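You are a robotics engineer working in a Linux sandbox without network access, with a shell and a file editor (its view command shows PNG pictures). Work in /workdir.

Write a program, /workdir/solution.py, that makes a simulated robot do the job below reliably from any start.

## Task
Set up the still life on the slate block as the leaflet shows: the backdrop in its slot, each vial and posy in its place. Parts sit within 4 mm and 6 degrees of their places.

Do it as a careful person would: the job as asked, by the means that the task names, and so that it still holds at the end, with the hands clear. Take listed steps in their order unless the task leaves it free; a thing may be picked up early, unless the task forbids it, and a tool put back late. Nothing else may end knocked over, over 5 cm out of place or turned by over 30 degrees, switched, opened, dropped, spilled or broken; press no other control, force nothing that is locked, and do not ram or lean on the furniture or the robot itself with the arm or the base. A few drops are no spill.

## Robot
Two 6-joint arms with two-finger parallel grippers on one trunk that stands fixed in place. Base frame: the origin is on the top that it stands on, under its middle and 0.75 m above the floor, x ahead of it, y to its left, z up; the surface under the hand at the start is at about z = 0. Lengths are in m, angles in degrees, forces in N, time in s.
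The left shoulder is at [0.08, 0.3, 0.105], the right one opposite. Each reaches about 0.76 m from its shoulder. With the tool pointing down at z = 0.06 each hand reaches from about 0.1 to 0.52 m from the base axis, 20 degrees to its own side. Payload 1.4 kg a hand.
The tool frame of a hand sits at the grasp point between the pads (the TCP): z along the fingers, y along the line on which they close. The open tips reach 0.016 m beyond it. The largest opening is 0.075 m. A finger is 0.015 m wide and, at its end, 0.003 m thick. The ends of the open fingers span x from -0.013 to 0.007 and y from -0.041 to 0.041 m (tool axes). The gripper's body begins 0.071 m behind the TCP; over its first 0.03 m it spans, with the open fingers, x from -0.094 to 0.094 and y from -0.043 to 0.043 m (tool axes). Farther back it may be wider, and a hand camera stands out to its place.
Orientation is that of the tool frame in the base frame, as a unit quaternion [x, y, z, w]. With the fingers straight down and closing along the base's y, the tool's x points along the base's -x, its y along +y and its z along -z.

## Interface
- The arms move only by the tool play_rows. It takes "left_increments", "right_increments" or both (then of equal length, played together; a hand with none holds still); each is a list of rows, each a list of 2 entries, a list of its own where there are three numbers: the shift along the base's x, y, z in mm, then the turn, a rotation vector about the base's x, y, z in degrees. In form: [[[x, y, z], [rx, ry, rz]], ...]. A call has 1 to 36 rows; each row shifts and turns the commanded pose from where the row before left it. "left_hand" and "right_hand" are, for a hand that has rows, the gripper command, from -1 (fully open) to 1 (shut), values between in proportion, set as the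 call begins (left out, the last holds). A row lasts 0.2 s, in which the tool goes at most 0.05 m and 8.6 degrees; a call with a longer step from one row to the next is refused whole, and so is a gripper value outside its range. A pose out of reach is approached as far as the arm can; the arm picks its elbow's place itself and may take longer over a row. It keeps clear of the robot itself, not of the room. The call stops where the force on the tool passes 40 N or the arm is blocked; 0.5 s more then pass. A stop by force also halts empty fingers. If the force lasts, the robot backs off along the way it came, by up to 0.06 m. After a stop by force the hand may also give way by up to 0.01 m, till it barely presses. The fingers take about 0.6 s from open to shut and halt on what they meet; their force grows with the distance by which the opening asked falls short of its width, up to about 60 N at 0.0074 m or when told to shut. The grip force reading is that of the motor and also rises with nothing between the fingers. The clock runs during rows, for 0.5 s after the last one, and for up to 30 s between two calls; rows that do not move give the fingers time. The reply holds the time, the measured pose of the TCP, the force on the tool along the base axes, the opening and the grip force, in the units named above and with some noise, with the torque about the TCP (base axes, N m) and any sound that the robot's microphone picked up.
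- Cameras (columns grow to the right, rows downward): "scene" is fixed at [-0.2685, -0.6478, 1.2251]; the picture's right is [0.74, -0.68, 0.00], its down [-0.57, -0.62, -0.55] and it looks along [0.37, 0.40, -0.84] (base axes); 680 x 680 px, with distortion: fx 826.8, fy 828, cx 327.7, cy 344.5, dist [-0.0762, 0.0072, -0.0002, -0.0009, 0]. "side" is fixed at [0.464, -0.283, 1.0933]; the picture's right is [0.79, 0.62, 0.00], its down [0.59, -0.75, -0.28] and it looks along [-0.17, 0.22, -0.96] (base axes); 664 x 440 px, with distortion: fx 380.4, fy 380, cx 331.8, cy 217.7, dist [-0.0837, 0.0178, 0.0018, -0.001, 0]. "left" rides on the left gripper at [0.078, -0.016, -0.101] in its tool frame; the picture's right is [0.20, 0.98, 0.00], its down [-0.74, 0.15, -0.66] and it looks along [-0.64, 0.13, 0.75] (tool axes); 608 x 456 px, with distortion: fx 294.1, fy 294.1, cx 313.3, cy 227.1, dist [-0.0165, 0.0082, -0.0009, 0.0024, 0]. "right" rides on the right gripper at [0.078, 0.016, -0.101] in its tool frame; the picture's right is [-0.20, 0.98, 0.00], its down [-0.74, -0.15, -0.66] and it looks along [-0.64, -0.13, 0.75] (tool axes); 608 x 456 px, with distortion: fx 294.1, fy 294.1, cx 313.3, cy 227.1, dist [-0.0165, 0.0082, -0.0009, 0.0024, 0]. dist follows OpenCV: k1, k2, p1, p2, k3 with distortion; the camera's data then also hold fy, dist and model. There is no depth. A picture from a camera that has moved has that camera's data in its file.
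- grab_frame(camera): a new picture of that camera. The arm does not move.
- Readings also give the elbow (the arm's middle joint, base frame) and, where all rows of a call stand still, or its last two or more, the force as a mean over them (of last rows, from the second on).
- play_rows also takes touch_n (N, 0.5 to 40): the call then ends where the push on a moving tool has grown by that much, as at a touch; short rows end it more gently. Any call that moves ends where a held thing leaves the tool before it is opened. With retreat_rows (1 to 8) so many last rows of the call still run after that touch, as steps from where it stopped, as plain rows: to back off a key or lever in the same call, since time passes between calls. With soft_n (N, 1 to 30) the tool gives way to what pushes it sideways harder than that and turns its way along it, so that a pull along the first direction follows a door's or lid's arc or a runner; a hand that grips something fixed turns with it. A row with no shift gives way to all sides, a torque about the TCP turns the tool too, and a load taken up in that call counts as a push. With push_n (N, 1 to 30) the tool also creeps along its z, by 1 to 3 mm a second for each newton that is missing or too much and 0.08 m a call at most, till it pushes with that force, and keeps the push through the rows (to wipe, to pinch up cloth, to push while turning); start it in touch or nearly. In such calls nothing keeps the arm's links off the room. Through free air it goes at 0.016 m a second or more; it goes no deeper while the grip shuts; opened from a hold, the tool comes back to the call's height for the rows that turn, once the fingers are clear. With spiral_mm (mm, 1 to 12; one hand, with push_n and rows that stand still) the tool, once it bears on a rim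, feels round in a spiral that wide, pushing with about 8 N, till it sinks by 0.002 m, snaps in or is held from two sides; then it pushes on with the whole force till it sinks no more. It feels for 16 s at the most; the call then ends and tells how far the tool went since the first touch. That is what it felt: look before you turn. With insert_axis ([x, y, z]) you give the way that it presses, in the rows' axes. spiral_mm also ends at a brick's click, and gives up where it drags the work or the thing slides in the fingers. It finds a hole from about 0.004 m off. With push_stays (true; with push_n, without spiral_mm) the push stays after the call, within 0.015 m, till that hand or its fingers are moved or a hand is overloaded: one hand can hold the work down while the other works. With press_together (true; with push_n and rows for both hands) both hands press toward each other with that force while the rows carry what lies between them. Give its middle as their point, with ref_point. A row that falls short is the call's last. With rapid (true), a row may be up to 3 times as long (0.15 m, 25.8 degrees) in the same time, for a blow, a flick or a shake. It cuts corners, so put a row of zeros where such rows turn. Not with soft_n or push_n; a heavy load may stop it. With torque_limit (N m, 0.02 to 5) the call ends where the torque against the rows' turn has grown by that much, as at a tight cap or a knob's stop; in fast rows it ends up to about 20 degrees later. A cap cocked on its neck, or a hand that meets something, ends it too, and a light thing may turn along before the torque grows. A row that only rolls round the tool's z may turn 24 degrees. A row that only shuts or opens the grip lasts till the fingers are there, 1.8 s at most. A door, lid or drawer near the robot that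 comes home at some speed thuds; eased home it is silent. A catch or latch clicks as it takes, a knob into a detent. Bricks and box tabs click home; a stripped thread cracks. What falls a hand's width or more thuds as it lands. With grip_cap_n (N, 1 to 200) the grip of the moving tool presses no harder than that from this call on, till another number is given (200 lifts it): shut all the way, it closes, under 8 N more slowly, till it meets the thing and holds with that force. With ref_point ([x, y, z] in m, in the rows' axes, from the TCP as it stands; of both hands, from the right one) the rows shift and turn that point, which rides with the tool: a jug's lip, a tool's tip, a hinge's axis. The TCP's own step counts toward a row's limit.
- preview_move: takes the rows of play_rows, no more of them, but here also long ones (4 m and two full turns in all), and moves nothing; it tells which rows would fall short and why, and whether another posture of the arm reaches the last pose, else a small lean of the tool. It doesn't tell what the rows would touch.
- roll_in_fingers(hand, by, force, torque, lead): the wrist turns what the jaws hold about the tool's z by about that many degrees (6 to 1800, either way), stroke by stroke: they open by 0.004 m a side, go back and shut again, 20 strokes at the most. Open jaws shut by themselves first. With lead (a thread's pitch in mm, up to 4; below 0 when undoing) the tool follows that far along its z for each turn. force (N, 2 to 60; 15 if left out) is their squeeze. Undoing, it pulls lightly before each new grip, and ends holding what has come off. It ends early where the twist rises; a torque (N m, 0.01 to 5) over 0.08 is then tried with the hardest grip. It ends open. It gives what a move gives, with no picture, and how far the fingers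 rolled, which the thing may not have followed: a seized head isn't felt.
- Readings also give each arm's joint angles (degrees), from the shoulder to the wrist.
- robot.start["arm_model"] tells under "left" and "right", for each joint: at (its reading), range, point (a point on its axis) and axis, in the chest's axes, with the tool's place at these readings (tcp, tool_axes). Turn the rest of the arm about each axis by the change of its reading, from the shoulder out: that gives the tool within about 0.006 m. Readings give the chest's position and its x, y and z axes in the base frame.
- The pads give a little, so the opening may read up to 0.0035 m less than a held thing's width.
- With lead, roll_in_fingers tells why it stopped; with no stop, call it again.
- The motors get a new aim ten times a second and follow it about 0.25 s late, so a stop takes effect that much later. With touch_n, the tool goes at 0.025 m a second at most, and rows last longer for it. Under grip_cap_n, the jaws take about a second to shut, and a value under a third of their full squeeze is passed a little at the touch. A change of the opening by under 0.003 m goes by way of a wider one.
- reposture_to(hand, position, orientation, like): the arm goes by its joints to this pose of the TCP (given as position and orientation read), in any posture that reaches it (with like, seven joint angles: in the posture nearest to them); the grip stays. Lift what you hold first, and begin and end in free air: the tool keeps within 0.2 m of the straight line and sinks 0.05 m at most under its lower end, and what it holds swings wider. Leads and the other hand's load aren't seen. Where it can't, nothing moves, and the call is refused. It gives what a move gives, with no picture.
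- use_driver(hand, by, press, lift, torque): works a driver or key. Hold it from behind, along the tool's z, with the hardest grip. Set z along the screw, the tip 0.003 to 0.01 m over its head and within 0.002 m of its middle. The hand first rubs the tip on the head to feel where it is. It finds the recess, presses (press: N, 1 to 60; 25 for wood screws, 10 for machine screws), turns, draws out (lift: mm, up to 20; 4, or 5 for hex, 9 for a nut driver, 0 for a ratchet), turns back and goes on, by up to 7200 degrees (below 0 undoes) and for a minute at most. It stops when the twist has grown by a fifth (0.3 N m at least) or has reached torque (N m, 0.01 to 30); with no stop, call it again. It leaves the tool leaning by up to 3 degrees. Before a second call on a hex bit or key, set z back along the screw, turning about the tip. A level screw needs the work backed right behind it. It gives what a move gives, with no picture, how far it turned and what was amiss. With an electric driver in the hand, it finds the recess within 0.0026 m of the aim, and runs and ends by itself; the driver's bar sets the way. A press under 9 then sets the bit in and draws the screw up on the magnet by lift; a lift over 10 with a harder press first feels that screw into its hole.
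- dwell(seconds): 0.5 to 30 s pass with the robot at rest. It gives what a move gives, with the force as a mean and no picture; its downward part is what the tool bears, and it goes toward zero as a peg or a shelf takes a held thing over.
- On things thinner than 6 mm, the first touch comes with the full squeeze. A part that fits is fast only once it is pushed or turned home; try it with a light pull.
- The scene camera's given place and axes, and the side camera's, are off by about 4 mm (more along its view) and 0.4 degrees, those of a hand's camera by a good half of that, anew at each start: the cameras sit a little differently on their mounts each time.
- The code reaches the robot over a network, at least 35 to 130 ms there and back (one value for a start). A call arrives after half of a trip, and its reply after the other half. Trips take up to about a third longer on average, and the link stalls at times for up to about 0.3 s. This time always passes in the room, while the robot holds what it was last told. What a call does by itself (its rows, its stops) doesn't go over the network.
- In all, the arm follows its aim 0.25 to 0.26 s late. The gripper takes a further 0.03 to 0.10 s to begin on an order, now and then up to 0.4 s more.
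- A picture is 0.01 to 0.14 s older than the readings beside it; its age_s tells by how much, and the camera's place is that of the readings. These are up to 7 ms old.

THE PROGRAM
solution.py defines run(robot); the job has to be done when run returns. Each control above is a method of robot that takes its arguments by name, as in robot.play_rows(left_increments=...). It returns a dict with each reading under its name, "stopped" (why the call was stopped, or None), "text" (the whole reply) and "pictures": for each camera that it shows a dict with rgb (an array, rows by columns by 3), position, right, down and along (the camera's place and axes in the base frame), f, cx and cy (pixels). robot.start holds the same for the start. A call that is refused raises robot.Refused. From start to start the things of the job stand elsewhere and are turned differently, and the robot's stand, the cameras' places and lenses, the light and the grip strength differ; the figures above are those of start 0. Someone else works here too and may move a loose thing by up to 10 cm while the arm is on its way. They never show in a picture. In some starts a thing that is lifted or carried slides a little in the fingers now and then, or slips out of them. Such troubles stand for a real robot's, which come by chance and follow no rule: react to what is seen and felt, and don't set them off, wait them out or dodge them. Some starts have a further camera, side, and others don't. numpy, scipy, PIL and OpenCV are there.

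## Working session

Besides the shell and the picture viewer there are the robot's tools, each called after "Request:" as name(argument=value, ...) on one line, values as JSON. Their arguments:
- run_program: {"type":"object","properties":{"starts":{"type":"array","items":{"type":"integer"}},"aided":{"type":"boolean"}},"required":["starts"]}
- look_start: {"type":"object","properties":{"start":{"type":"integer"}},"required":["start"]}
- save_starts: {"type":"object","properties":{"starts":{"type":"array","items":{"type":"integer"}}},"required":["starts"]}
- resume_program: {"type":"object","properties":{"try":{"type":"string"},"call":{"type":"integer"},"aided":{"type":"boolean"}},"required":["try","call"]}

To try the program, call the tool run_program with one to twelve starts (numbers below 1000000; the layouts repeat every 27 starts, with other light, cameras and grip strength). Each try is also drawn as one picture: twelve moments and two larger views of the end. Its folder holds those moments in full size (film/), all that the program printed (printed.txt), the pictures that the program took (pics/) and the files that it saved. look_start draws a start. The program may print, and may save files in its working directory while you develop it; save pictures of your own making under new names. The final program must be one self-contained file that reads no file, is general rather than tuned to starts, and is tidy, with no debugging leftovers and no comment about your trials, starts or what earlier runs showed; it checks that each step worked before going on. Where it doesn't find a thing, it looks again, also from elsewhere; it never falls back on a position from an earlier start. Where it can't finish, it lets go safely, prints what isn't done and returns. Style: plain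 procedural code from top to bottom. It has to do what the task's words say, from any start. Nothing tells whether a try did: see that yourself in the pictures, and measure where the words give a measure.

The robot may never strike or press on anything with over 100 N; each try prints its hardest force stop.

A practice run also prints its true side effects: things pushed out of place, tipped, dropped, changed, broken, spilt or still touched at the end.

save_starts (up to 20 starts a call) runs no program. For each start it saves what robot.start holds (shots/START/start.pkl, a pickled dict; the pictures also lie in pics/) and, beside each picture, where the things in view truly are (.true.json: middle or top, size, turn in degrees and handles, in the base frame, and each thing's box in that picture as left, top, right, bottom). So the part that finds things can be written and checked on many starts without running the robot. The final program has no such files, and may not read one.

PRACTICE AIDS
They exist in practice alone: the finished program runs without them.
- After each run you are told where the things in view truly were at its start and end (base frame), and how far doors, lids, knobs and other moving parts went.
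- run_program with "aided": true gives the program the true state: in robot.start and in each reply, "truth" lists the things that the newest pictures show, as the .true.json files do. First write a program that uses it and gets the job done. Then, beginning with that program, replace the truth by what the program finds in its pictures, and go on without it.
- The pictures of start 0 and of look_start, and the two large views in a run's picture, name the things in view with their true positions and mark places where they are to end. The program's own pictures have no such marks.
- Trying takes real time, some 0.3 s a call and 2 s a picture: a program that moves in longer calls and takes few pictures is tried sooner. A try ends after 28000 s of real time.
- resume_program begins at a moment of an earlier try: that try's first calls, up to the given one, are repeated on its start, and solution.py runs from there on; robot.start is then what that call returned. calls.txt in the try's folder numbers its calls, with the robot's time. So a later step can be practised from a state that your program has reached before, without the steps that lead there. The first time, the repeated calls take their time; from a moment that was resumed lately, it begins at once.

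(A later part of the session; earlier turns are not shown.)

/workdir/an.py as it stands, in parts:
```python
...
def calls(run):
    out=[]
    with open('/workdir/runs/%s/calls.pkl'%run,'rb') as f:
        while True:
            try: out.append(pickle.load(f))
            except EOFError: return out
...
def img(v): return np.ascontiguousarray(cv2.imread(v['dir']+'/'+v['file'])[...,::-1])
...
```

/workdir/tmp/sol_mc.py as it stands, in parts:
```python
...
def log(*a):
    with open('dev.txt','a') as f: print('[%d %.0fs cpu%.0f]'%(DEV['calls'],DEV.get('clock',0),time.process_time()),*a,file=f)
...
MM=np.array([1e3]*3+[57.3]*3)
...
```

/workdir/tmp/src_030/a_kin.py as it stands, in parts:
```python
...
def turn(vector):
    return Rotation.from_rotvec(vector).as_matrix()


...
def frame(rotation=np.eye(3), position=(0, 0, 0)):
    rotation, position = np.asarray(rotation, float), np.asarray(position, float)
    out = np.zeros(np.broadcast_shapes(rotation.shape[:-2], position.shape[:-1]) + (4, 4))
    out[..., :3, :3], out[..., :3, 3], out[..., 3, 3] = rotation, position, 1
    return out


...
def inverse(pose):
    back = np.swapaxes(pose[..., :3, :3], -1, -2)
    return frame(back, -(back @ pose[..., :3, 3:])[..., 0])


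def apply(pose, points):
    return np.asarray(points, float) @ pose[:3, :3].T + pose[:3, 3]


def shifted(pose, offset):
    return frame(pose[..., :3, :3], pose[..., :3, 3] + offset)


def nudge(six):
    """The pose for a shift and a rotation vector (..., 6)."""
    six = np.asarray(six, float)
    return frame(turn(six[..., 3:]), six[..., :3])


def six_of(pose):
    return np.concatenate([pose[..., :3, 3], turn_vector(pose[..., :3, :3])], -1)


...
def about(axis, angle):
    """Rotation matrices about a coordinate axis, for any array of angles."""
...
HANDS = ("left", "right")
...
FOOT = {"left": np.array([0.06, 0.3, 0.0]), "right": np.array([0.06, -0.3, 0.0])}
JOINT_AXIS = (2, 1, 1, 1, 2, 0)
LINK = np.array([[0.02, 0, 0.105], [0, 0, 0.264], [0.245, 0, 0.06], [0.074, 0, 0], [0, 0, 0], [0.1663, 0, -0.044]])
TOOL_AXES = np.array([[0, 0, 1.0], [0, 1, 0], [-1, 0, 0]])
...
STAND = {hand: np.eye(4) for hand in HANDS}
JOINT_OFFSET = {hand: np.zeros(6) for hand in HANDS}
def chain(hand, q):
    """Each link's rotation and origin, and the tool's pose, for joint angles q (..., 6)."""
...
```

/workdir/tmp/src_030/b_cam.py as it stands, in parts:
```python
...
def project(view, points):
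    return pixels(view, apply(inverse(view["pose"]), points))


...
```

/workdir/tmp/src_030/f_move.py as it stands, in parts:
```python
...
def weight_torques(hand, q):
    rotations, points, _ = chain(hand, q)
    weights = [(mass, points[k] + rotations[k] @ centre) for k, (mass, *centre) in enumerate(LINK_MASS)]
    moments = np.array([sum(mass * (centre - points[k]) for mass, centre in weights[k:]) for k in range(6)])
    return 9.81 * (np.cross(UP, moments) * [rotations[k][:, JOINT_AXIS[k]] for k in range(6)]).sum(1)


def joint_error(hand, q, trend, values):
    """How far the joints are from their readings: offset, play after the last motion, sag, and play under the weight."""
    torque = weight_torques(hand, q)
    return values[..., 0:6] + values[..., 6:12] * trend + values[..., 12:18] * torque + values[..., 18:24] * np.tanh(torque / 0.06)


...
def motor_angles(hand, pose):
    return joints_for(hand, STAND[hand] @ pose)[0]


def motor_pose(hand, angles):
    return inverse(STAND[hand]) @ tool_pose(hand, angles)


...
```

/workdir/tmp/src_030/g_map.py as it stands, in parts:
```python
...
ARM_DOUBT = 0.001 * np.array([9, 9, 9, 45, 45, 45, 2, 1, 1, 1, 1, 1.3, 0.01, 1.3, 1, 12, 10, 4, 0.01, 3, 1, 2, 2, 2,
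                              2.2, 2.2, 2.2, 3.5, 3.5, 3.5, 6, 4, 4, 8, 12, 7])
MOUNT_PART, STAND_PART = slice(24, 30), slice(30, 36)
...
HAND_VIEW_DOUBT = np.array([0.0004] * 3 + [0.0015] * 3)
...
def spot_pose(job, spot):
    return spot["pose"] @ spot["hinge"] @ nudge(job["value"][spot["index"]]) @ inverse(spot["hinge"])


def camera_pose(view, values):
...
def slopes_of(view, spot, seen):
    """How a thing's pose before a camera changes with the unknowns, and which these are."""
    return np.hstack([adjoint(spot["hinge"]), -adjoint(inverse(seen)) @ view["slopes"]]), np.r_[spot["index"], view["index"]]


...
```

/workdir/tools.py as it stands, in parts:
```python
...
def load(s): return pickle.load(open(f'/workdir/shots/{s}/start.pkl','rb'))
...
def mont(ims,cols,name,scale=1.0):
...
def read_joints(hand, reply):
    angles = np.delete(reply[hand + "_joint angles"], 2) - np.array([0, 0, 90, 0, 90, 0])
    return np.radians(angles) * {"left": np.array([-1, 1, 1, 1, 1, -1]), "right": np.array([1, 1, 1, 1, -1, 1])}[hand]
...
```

View /workdir/tmp/m.png

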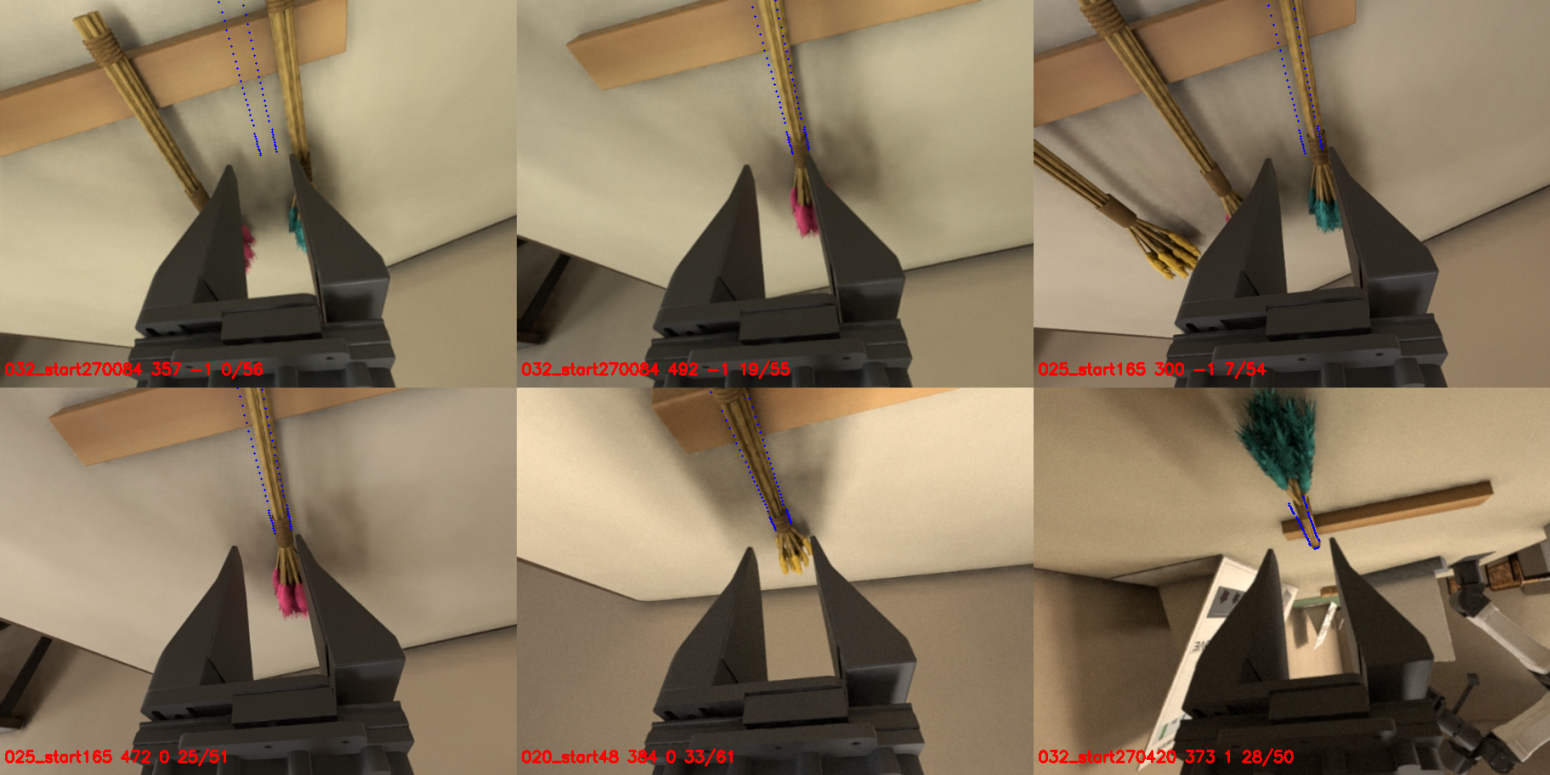

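```bash
cd /workdir && cat > tmp/t91.py <<'E'
exec(open('/workdir/an.py').read())
run='032_start270084'; C={c[0]:c for c in calls(run)}
job,_,_,D=pickle.load(open(glob.glob('/workdir/runs/%s/job_*end.pkl'%run)[0],'rb'))
V={v['call']:v for v in D['views']}
for n in list(range(351,368))+list(range(487,502)):
    _,k,kw,out=C[n]
    if k=='grab_frame':
        v=V[n]; print(n,v['name'],np.degrees(v['angles']).round(2) if 'angles' in v else '',v.get('trend',''))
    else: print(n,k,len(kw.get('right_increments',[])),round(out['clock'],1),np.degrees(read_joints('right',out)).round(1),out['right_contact_force'],out['right_ft_torque'])
for r in ('032_start270084','025_start165','032_start270140','032_start270336'):
    job=pickle.load(open(glob.glob('/workdir/runs/%s/job_*end.pkl'%r)[0],'rb'))[0]
    for h in HANDS:
        print(r,h,(job['value'][job['index'][h]]/ARM_DOUBT).round(1)[[0,1,2,3,4,5,6,7,8,9,10,11,18,19,20,21,22,23]], 'view rms',np.sqrt(np.mean([(job['value'][n['view']['index'][-6:]]/HAND_VIEW_DOUBT)**2 for n in job['sightings'] if n['view']['name']==h])).round(2),'low trust',np.mean([n['trust']<.3 for n in job['sightings'] if n['view']['name']==h]).round(2))
E
python tmp/t91.py
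```

```text
351 play_rows 0 825.1 [ -5.1 -46.1  80.  -33.5  49.4  -7.2] [0.8, 0.9, -0.5] [0.0, 0.03, -0.03]
352 play_rows 1 826.0 [ -5.2 -46.   80.  -32.8  49.4  -7.4] [1.4, 0.7, -1.8] [0.02, -0.04, -0.04]
353 play_rows 16 830.8 [-15.5  11.5  11.3  17.2  14.   24.2] [-0.3, 1.3, 0.0] [-0.07, -0.07, 0.03]
354 right [-15.5   11.38  11.33  17.31  13.96  24.13] [-1.  1. -1.  1. -1.  1.]
355 scene  
356 play_rows 10 834.4 [-12.4  46.4 -38.7  56.4  -2.2  53. ] [-5.6, 1.2, -1.8] [0.0, -0.07, 0.03]
357 right [-12.44  46.09 -38.31  56.28  -2.3   53.07] [ 1.  1. -1.  1. -1.  1.]
358 scene  
359 play_rows 8 837.7 [-12.1  49.  -37.4  50.8  -2.   53.3] [-1.3, 0.5, -0.1] [0.02, 0.01, 0.01]
360 play_rows 13 840.9 [-12.2  49.7 -37.4  50.5  -2.   53.4] [2.3, -0.2, 1.4] [0.06, 0.03, 0.0]
361 play_rows 13 844.0 [-12.3  50.  -37.1  50.6  -2.2  53.4] [-3.3, 0.9, -1.1] [-0.01, -0.01, 0.03]
362 play_rows 13 847.2 [-12.4  50.3 -37.   50.6  -2.4  53.6] [0.7, 0.8, 0.0] [0.05, 0.0, -0.01]
363 play_rows 13 850.4 [-12.5  50.1 -36.4  50.4  -2.7  53.6] [-1.5, 0.1, -0.2] [0.02, -0.02, 0.0]
364 play_rows 1 852.7 [-12.5  50.1 -36.5  50.2  -2.5  53.6] [-2.3, -0.1, -0.3] [0.01, -0.02, 0.01]
365 play_rows 4 854.8 [-12.5  50.2 -36.9  50.   -2.4  53.5] [3.2, -1.4, 1.1] [0.07, 0.05, 0.0]
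366 play_rows 9 857.1 [-12.5  51.6 -45.7  58.1  -2.5  53.5] [2.5, -0.3, 0.9] [0.04, 0.02, 0.03]
367 play_rows 28 863.5 [ -7.6   2.3  18.2  55.1   7.6 -60.5] [0.3, -0.1, -1.3] [0.0, -0.04, 0.02]
487 play_rows 1 1163.6 [-15.8  -5.5  57.9 -18.4  52.9  51.6] [0.3, 0.2, -1.0] [0.0, 0.0, -0.04]
488 play_rows 12 1166.6 [-16.4  25.4 -14.6  46.4  12.2  52.3] [-2.7, 0.9, -0.7] [0.07, -0.05, 0.02]
489 right [-16.42  25.19 -14.41  46.48  12.15  52.26] [-1.  1. -1.  1. -1.  1.]
490 scene  
491 play_rows 8 1170.1 [-14.8  44.9 -37.   66.2  -9.6  49.7] [-3.5, 1.1, -1.3] [0.0, -0.03, 0.05]
492 right [-14.83  44.65 -36.75  66.07  -9.7   49.68] [ 1.  1. -1.  1. -1. -1.]
493 scene  
494 play_rows 17 1175.0 [-14.9  44.4 -38.4  66.3 -10.   49.7] [-1.2, -0.3, -1.1] [0.01, 0.0, 0.04]
495 play_rows 13 1178.2 [-14.8  45.3 -38.9  66.5 -10.   49.7] [3.4, -1.4, 1.6] [-0.01, 0.03, -0.01]
496 play_rows 8 1180.3 [-15.4  46.5 -30.8  58.   -9.8  48.9] [-3.4, 1.0, -1.2] [0.0, -0.07, -0.03]
497 play_rows 13 1183.5 [-15.3  46.7 -31.4  58.1  -9.8  48.9] [1.5, -0.7, 0.5] [0.01, 0.02, 0.0]
498 play_rows 13 1186.6 [-15.4  46.5 -31.6  58.   -9.6  48.8] [1.2, 0.2, 0.4] [-0.01, -0.01, -0.02]
499 play_rows 1 1188.0 [-15.4  46.5 -31.5  58.   -9.6  48.8] [0.5, -0.1, -0.3] [0.0, 0.0, -0.02]
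500 play_rows 4 1190.3 [-15.4  46.5 -31.5  58.   -9.6  48.8] [1.5, 0.6, 0.3] [-0.05, 0.02, 0.0]
501 play_rows 9 1192.6 [-15.4  46.4 -38.9  65.1  -9.6  48.8] [3.1, -0.9, 0.6] [0.0, 0.0, 0.03]
032_start270084 left [ 0.   0.3  0.   0.6  0.1  1.1 -0.2  0.1 -0.1 -0.  -0.1 -0.3  0.   1.8  0.   0.9  1.4  1.2] view rms 0.39 low trust 0.0
032_start270084 right [ 0.1 -1.4  0.8  3.8  0.9 -0.6 -1.4 -0.3  0.5 -0.3 -1.  -1.   0.   0.9  0.1 -0.3  1.7  0.4] view rms 1.31 low trust 0.1
025_start165 left [-0.2  0.9 -0.1  0.5  0.1  1.1 -0.1 -0.4 -0.2 -0.1 -0.4  0.1 -0.   1.  -0.   0.   1.1  0.3] view rms 0.44 low trust 0.0
025_start165 right [-0.3 -0.8 -0.   3.7  1.  -0.7 -1.2 -0.7 -0.5 -0.9  0.6 -1.1 -0.   3.  -0.  -0.3  2.5  2.4] view rms 1.27 low trust 0.14
032_start270140 left [ 0.3  0.   0.1  1.4 -1.  -0.8 -0.4 -0.4 -0.1  0.4  0.2  0.1 -0.1  2.1  0.   0.1  1.1  1.2] view rms 0.72 low trust 0.01
032_start270140 right [-0.3  0.1 -0.3  0.6 -0.4  0.8 -0.5 -0.2 -0.3 -0.4  0.1 -0.4 -0.   1.2 -0.   0.5  0.9  0.8] view rms 0.56 low trust 0.0
032_start270336 left [-0.5  0.5 -0.4  0.1  0.3  0.2 -0.3 -0.1  0.2 -0.1  0.1 -0.4 -0.   0.2 -0.   0.   1.3  0.8] view rms 0.5 low trust 0.01
032_start270336 right [-0.1  0.1  1.1 -0.5  0.  -0.2 -0.6 -0.2 -0.  -0.  -0.  -0.2 -0.   1.2  0.1  0.6  1.3  0.8] view rms 0.49 low trust 0.0
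```

```bash
cd /workdir && cat > tmp/t92.py <<'E'
# which extra term of the arm model explains the residuals?
exec(open('/workdir/an.py').read())
run,h=sys.argv[1:3]
job,a,b,D=pickle.load(open(glob.glob('/workdir/runs/%s/job_*end.pkl'%run)[0],'rb')); STAND.update(a); JOINT_OFFSET.update(b)
N=len(job['value']); notes=job['sightings']
feat={}
for k in range(6):
    feat['gain%d'%(k+1)]=(k,lambda v,k=k:v['angles'][k])
    feat['sin2_%d'%(k+1)]=(k,lambda v,k=k:np.sin(2*v['angles'][k]))
    feat['cos%d'%(k+1)]=(k,lambda v,k=k:np.cos(v['angles'][k]))
    feat['trend%d'%(k+1)]=(k,lambda v,k=k:v['trend'][k])
    feat['torque%d'%(k+1)]=(k,lambda v,k=k:v['tq'][k])
    feat['sign%d'%(k+1)]=(k,lambda v,k=k:np.tanh(v['tq'][k]/.06))
    feat['truesign%d'%(k+1)]=(k,lambda v,k=k:np.tanh(v['tq2'][k]/.06))
for n in notes:
    v=n['view']
    if v['name']==h and 'tq' not in v: v['tq']=weight_torques(h,v['angles']); v['tq2']=weight_torques(h,v['angles']+JOINT_OFFSET[h])
def solve(names,relin=False):
    doubt=np.r_[job['doubt'],[.05]*len(names)]; x=np.r_[job['value'],[0.]*len(names)]; rows=[]
    for n in notes:
        v=n['view']; S=n['slopes']; I=n['index']; base=n['base']
        if relin:
            v['pose']=camera_pose(v,job['value'][v['index']])
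            base=six_of(inverse(v['pose']@n['seen'])@spot_pose(job,n['spot']))+n['rest']-S@job['value'][I]
        if v['name']==h and names:
            S=np.c_[S,np.array([S[:,6+feat[f][0]]*feat[f][1](v) for f in names]).T]; I=np.r_[I,N+np.arange(len(names))]
        rows.append((S,I,base,n['weight']))
    for it in range(5):
        M,p,cost=np.diag(doubt**-2),x/doubt**2,(x**2/doubt**2).sum()
        for S,I,base,W in rows:
            m=S@x[I]+base; c=m@W@m; t=1/(1+c/16) if it else 1/(1+c/200); cost+=16*np.log(1+c/16); A=t*S.T@W; M[np.ix_(I,I)]+=A@S; p[I]+=A@m
        x=x-np.linalg.solve(M,p)
    return cost,x[N:]
print(run,h,'offsets',np.degrees(JOINT_OFFSET[h]).round(1),'mount,stand /sd',(job['value'][job['index'][h]]/ARM_DOUBT)[24:].round(1))
c0=solve([])[0]; print('base',c0,'relinearised',solve([],True)[0])
R=sorted((solve([f],True)+(f,) for f in feat),key=lambda r:r[0])
for r in R[:6]: print(round(r[0]),np.degrees(r[1]).round(2),r[2])
E
(OMP_NUM_THREADS=1 python tmp/t92.py 032_start270084 right > tmp/o0.txt 2>&1 & OMP_NUM_THREADS=1 python tmp/t92.py 025_start165 right > tmp/o1.txt 2>&1; wait); cat tmp/o0.txt tmp/o1.txt; cat > tmp/t93.py <<'E'
exec(open('/workdir/an.py').read())
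for run in ('032_start270084','025_start165'):
  for n,k,kw,out in calls(run):
    if out.get('stopped') and 'blocked' in out['stopped']: print(run,n,np.degrees(read_joints('right',out)).round(1),out['right_contact_force'],out['stopped'][:50])
E
python tmp/t93.py
```

```text
032_start270084 right offsets [ 0.1 -0.7  0.4  9.7  2.4 -1.6] mount,stand /sd [ 0.9 -0.9 -1.2 -1.   1.1  0.4  5.2 -0.8 -2.2 -0.5  0.7 -0.1]
base 2810.987800944383 relinearised 2811.4465870853273
2610 [-0.43] sin2_3
2704 [-0.71] cos3
2711 [-0.62] cos1
2759 [-0.26] sin2_4
2769 [-0.3] gain4
2778 [-0.4] sin2_5
025_start165 right offsets [-0.1 -0.4 -0.   9.4  2.5 -1.9] mount,stand /sd [-0.4 -0.3  0.5 -1.8  0.9  1.3  7.2 -1.1 -1.8 -0.5 -0.1 -0. ]
base 2658.7921015438305 relinearised 2646.049013670996
2515 [-0.29] sin2_1
2518 [-0.58] cos1
2589 [-0.54] cos3
2592 [-0.23] sin2_3
2614 [-0.23] sin2_4
2618 [-0.38] gain4
032_start270084 132 [ 62.4 -24.8  79.5 -49.  -71.7  86.6] [0.0, -1.6, 1.8] stopped in row 30 (right hand): the arm was blocke
032_start270084 149 [ -30.    -4.7   69.3  -64.3   48.5 -109.9] [0.3, -0.2, -0.2] stopped in row 14 (right hand): the arm was blocke
025_start165 44 [ 85.4 -13.7  67.9 -15.1 -80.  -84.3] [-1.5, 1.1, -1.5] stopped in row 19 (right hand): the arm was blocke
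025_start165 62 [133.9 -39.6  46.5  72.5 -53.6 114.6] [0.3, 0.4, 0.6] stopped in row 22 (right hand): the arm was blocke
025_start165 67 [ 79.2 -40.7  69.5  -3.  -69.   86.8] [-0.9, 0.9, 0.1] stopped in row 19 (right hand): the arm was blocke
025_start165 216 [  2.3 -13.5 -40.9  29.3  35.6  76.6] [0.1, -0.5, -4.0] stopped in row 26 (right hand): the arm was blocke
025_start165 290 [-15.   43.8 -50.1  59.7  -6.5  61.6] [-2.2, 0.9, -1.6] stopped in row 14 (right hand): the arm was blocke
025_start165 335 [ 98.7 -31.1  44.3  64.5 -39.4  84.4] [-0.1, -0.5, 0.8] stopped in row 18 (right hand): the arm was blocke
025_start165 337 [ 95.8 -24.4  35.8  58.2 -25.3  34.1] [-0.3, 0.4, 0.1] stopped in row 11 (right hand): the arm was blocke
025_start165 340 [ 95.8 -24.4  35.8  58.2 -25.3  34.1] [-0.1, 0.4, 0.1] stopped in row 1 (right hand): the arm was blocked
```

```bash
cd /workdir && cat > tmp/t94.py <<'E'
exec(open('/workdir/an.py').read())
R=[]
for d in sorted(glob.glob('/workdir/runs/0[23]*_start*')):
    f=glob.glob(d+'/job_*cal.pkl')
    if not f or int(d.split('/')[-1][:3])<23: continue
    job=pickle.load(open(f[0],'rb'))[0]
    for h in HANDS:
        x=job['value'][job['index'][h]]; R.append((int(d.split('start')[1])%27,h=='right',*np.degrees(x[:6]),*x[30:33]*1000))
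R=np.array(R); _,k=np.unique(R[:,:2],axis=0,return_index=True)
print(R[k][np.argsort(R[k][:,5])].round(1))
A=np.c_[R[:,5:8],np.ones(len(R))]; c=np.linalg.lstsq(A,R[:,8:],rcond=None)[0]; print(c.T,(R[:,8:]-A@c).std(0))
E
python tmp/t94.py
```

```text
[[ 22.    0.   -0.2   0.1  -0.   -2.5   0.5   1.5  -5.5   2.5  -0.7]
 [ 15.    0.    0.3   0.1   0.1  -2.5  -2.4   2.2  -8.4  -2.3  -0. ]
 [ 18.    1.    0.1   0.5  -0.1  -2.4  -2.3  -0.2 -10.3   2.3  -0.4]
 [  6.    1.    0.3  -0.1   0.3  -2.2  -0.8   0.8  -0.9  -1.   -0.6]
 [  8.    1.   -0.2   0.2   0.1  -1.8   1.6  -0.3  -2.9  -6.1  -0.1]
 [ 19.    1.   -0.    0.    0.3  -1.5   1.1   3.2  -1.   -4.3   0.3]
 [  1.    1.   -0.1  -0.    0.1  -1.5   1.5   0.6  -2.2  -1.8  -0.7]
 [ 21.    0.   -0.2  -0.   -0.3  -1.4   0.2  -1.9  -4.1   0.6  -0.6]
 [ 12.    1.   -0.    0.1   0.7  -1.2   0.1  -0.6   7.2  -2.9   0.1]
 [ 21.    1.   -0.4  -0.3   0.5  -1.    1.9   0.5   0.4  -4.1  -1.2]
 [ 16.    0.   -0.5   0.4   0.   -0.5   2.6   3.1   1.1  -4.9  -1. ]
 [ 25.    0.    0.1   0.6  -0.1  -0.2  -0.9  -0.9   2.4  -1.7  -2.4]
 [  8.    0.    0.1  -0.5   0.6  -0.2  -0.3  -0.6   3.2  -1.6  -1. ]
 [ 22.    1.   -0.5  -0.1   0.3   0.    2.2   2.3   5.   -1.3  -1.4]
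 [ 12.    0.   -0.2   0.   -0.    0.2   0.9   0.4   8.4  -2.4  -1.1]
 [  6.    0.    0.1  -0.3   0.    0.2   0.5   0.4   3.5  -1.9  -2.5]
 [ 19.    0.    0.1   0.2  -0.4   0.4   0.   -0.9   0.5   0.4  -2.8]
 [ 25.    1.   -0.1   0.3   0.6   0.4   0.9  -0.    8.3  -4.8  -0.4]
 [ 15.    1.    0.5   0.7   0.2   0.4  -3.6   0.7   2.   -0.6  -2.2]
 [ 11.    1.    0.2  -0.5   0.5   0.6  -2.2  -2.3  -4.2  -1.1  -1.2]
 [ 23.    1.   -0.1   0.1  -0.5   0.8   0.6  -2.   -2.3  -2.3  -2.9]
 [ 11.    0.   -0.2   0.3   0.2   0.9  -0.3  -2.3   1.5  -1.7  -1.6]
 [ 16.    1.    0.1   0.2   0.4   1.   -0.8  -0.4   9.5   0.6  -2.2]
 [  1.    0.   -0.2   0.   -0.1   1.    1.5   1.1   6.3  -1.6  -3.4]
 [  2.    1.    0.4  -0.    0.3   1.2  -1.7   1.6   1.4   1.1  -3. ]
 [ 18.    0.    0.1  -0.    0.3   1.2  -1.9  -2.3   6.6   2.9  -0.9]
 [  0.    1.    0.1  -0.2  -0.1   1.4  -0.    2.5   3.8  -0.   -2.9]
 [  3.    0.   -0.1   0.4   0.1   1.4   0.3   2.7  12.1   0.6  -2.5]
 [  5.    1.    0.2  -0.    0.1   1.5  -0.9   1.9   5.3  -2.8  -2.2]
 [ 26.    0.   -0.4   0.5   0.2   1.8   1.5  -0.2   8.2  -2.6  -2.7]
 [ 26.    1.    0.1   0.3   0.1   2.1  -1.4   1.2   5.7  -1.4  -2.1]
 [  2.    0.    0.2   0.5   0.    2.6  -1.3  -0.2   8.6   3.   -4.2]
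 [ 23.    0.   -0.2   0.1  -0.1   2.7   1.    0.9   5.6  -3.1  -3.5]
 [  0.    0.    0.1   0.4   0.3   3.5  -0.8   0.8  13.5   2.4  -3.3]
 [  5.    0.    0.6  -0.   -0.    3.6  -2.6  -1.7  11.6   2.7  -3.9]
 [  3.    1.   -0.    1.    1.    7.6   2.1  -1.8  37.3  -7.   -1.1]]
[[ 2.88  0.92 -0.32  2.86]
 [-0.06 -0.82 -0.23 -1.46]
 [-0.5   0.14 -0.14 -1.45]] [3.41 1.71 0.88]
```

```bash
cd /workdir; cat > tmp/t95.py <<'E'
exec(open('/workdir/an.py').read())
run,h=sys.argv[1:3]
job,a,b,D=pickle.load(open(glob.glob('/workdir/runs/%s/job_*end.pkl'%run)[0],'rb')); STAND.update(a); JOINT_OFFSET.update(b)
N=len(job['value']); notes=job['sightings']; AI=job['index'][h]
views=list({id(n['view']):n['view'] for n in notes if n['view']['name']==h}.values())
def fk(q,dl=None,dr=None):
    R,p=np.eye(3),FOOT[h]+np.zeros(q.shape[:-1]+(3,))
    for k in range(6):
        R=R@about(JOINT_AXIS[k],q[...,k]); p=p+(R@(LINK[k]+(0 if dl is None else dl[...,3*k:3*k+3]))[...,None])[...,0]
        if dr is not None: R=R@turn(dr[...,3*k:3*k+3])
    return frame(R@TOOL_AXES,p)
def cam(v,X,H):
    x,e=X[:,:42],X[:,42:]; ang=v['angles']; err=joint_error(h,ang,v['trend'],x); foot=frame(position=FOOT[h])
    if H=='A': tool=fk(motor_angles(h,shifted(motor_pose(h,ang),e))+err)
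    elif H=='T': tool=fk(ang+err)@frame(position=e)
    elif H=='AT': tool=fk(motor_angles(h,motor_pose(h,ang)@frame(position=e))+err)
    elif H=='L': tool=fk(ang+err,e)
    elif H=='LR': tool=fk(ang+err,e[:,:18],e[:,18:])
    else: tool=fk(ang+err)
    return foot@nudge(x[:,STAND_PART])@inverse(foot)@tool@v['mount']@nudge(x[:,MOUNT_PART]+x[:,36:42])
def solve(H,extra):
    doubt=np.r_[job['doubt'],extra]; x=np.r_[job['value'],0*np.array(extra)]
    if H=='B': doubt[AI[:3]]=.15
    if H=='S': doubt[AI[30:33]]=.05
    for it in range(9):
        for v in views:
            v['I']=np.r_[v['index'],N+np.arange(len(extra))].astype(int); P=cam(v,x[v['I']]+1e-6*np.eye(len(v['I'])+1,len(v['I'])),H)
            v['P']=P[-1]; v['S']=six_of(inverse(P[-1])@P[:-1]).T/1e-6
        M,p,cost=np.diag(doubt**-2),x/doubt**2,(x**2/doubt**2).sum(); j2=dict(job,value=x)
        for n in notes:
            v=n['view']; W=n['weight']
            if v['name']==h:
                S,I=slopes_of({'slopes':v['S'],'index':v['I']},n['spot'],n['seen']); m=six_of(inverse(v['P']@n['seen'])@spot_pose(j2,n['spot']))+n['rest']
            else: S,I=n['slopes'],n['index']; m=S@x[I]+n['base']
            c=m@W@m; t=1/(1+c/(16 if it>2 else 300)); cost+=16*np.log(1+c/16); A=t*S.T@W; M[np.ix_(I,I)]+=A@S; p[I]+=A@m
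        x=x-np.linalg.solve(M,p)
    print(run,h,H,round(cost),'rms %.2f'%np.sqrt(np.mean([(x[v['index'][-6:]]/HAND_VIEW_DOUBT)**2 for v in views])),'off',np.degrees(x[AI[:6]]).round(1),'stand',(x[AI[30:36]]*MM).round(1),'extra',(x[N:]*1000).round(1),flush=True)
E={'0':[],'S':[],'B':[],'A':[.03]*3,'T':[.03]*3,'AT':[.03]*3,'L':[.02]*18,'LR':[.02]*18+[.03]*18}
for H in sys.argv[3:]: solve(H,E[H])
E
(OMP_NUM_THREADS=1 python tmp/t95.py 032_start270084 right 0 S B A T AT L > tmp/o0.txt 2>&1 & OMP_NUM_THREADS=1 python tmp/t95.py 025_start165 right 0 S B A T AT L > tmp/o1.txt 2>&1; wait); cat tmp/o0.txt tmp/o1.txt
```

```text
032_start270084 right 0 2836 rms 1.23 off [ 0.  -0.7  0.3  9.6  2.4 -1.7] stand [31.1 -3.1 -8.6 -0.2  0.5  0. ] extra []
032_start270084 right S 2805 rms 1.23 off [ 0.  -0.7  0.3  9.6  2.4 -1.7] stand [31.2 -3.1 -8.7 -0.2  0.4  0. ] extra []
032_start270084 right B 2833 rms 1.23 off [ 0.  -0.7  0.4  9.6  2.4 -1.7] stand [31.1 -3.1 -8.6 -0.2  0.5  0. ] extra []
032_start270084 right A 2436 rms 1.20 off [ 0.  -0.4  0.5  9.8  2.2 -1.8] stand [ 9.3 -2.   0.1 -0.1 -0.4  0. ] extra [24.5 -0.7 -9.3]
032_start270084 right T 2833 rms 1.23 off [ 0.  -0.7  0.3  9.6  2.4 -1.7] stand [31.1 -3.1 -8.6 -0.2  0.5  0. ] extra [ 2.8  2.8 -0.5]
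032_start270084 right AT 2859 rms 1.26 off [ 0.  -0.7  0.3  9.6  2.4 -1.7] stand [31.  -3.1 -8.3 -0.2  0.4  0. ] extra [-0.2 -0.7  1.3]
032_start270084 right L 2639 rms 1.14 off [-0.   0.3  0.3  8.6  2.4 -1.8] stand [30.4 -3.3 -0.3 -0.1  0.4 -0. ] extra [ 5.3  0.4 -6.4 -6.9  0.4 -2.5 -2.   0.4  3.2 -2.5  0.4 -0.7  0.1 -1.3 -0.7  0.1  3.  -2.5]
025_start165 right 0 2644 rms 1.16 off [-0.1 -0.4  0.   9.4  2.5 -1.8] stand [42.9 -4.5 -7.4 -0.2 -0.1 -0.1] extra []
025_start165 right S 2589 rms 1.16 off [-0.1 -0.4  0.   9.4  2.5 -1.8] stand [43.  -4.4 -7.5 -0.2 -0.1 -0.1] extra []
025_start165 right B 2643 rms 1.16 off [-0.2 -0.4  0.   9.4  2.5 -1.8] stand [42.9 -4.5 -7.4 -0.2 -0.1 -0. ] extra []
025_start165 right A 2397 rms 1.09 off [-0.1 -0.2 -0.2  9.5  2.3 -1.9] stand [28.5 -8.   2.9  0.1 -0.8 -0.1] extra [ 16.8   4.5 -10.1]
025_start165 right T 2643 rms 1.16 off [-0.1 -0.4  0.   9.4  2.5 -1.8] stand [42.9 -4.5 -7.3 -0.2 -0.1 -0.1] extra [-0.1 -1.2  1.3]
025_start165 right AT 2557 rms 1.12 off [-0.1 -0.4 -0.2  9.6  2.5 -1.9] stand [43.2 -4.1 -7.4 -0.1 -0.3 -0.1] extra [1.3 1.3 8.1]
025_start165 right L 2340 rms 1.07 off [-0.2  0.3  0.3  8.8  2.4 -2. ] stand [42.6 -5.3 -0.2 -0.  -0.3 -0.1] extra [ 3.5  0.6 -6.4 -6.7  0.6 -2.4  0.6  0.6  2.4 -4.8  0.6 -0.   1.6 -0.9 -0.   1.6 -1.3  0.5]
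```

```bash
cd /workdir && cat > tmp/t96.py <<'E'
exec(open('/workdir/an.py').read())
run='025_start165'; h='right'
job,a,b,D=pickle.load(open(glob.glob('/workdir/runs/%s/job_*end.pkl'%run)[0],'rb')); STAND.update(a); JOINT_OFFSET.update(b)
print({k:(six_of(inverse(frame(position=FOOT[k]))@STAND[k]@frame(position=FOOT[k]))*MM).round(1) for k in HANDS},{c:(job['value'][job['index'][c]]*MM).round(1) for c in job['fixed']},job['world']['block'][:3,3]*1000)
V=[v for v in D['views'] if v['name'] not in HANDS and v['call']>100]; ims=[]
for v in [v for v in V if 299<v['call']<303]+V[10:12]+V[-2:]:
    im=img(v); v['pose']=camera_pose(v,job['value'][v['index']])
    for k in HANDS:
        r,p,t=chain(k,v['robot'][0][k]); P=np.array(p[:5]+[t[:3,3]]); uv=project(v,P).astype(int)
        cv2.polylines(im,[uv],False,(255,0,0),1,cv2.LINE_AA); [cv2.circle(im,tuple(u.tolist()),3,(255,0,0),-1) for u in uv]
        cv2.polylines(im,[project(v,apply(STAND[k],FOOT[k]+np.array([(-.037,-.1,.01),(.037,-.1,.01),(.037,.1,.01),(-.037,.1,.01)]))).astype(int)],True,(0,255,0),1,cv2.LINE_AA)
    ims.append(im)
mont(ims[0::2]+ims[1::2],3,'m.png',0.75)
E
python tmp/t96.py
```

```text
{'left': array([12.4,  0.7, -2.1, -0.2, -1. , -0.1]), 'right': array([42.9, -4.4, -7.4, -0.2, -0.1, -0. ])} {'scene': array([ 3.2, -8.2,  2.7, -0.3, -0.3, -0.2]), 'side': array([-2.4, -1.9,  1.7, -0.1, -0.1,  0.3])} [ 439.95 -147.96   -0.  ]
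```

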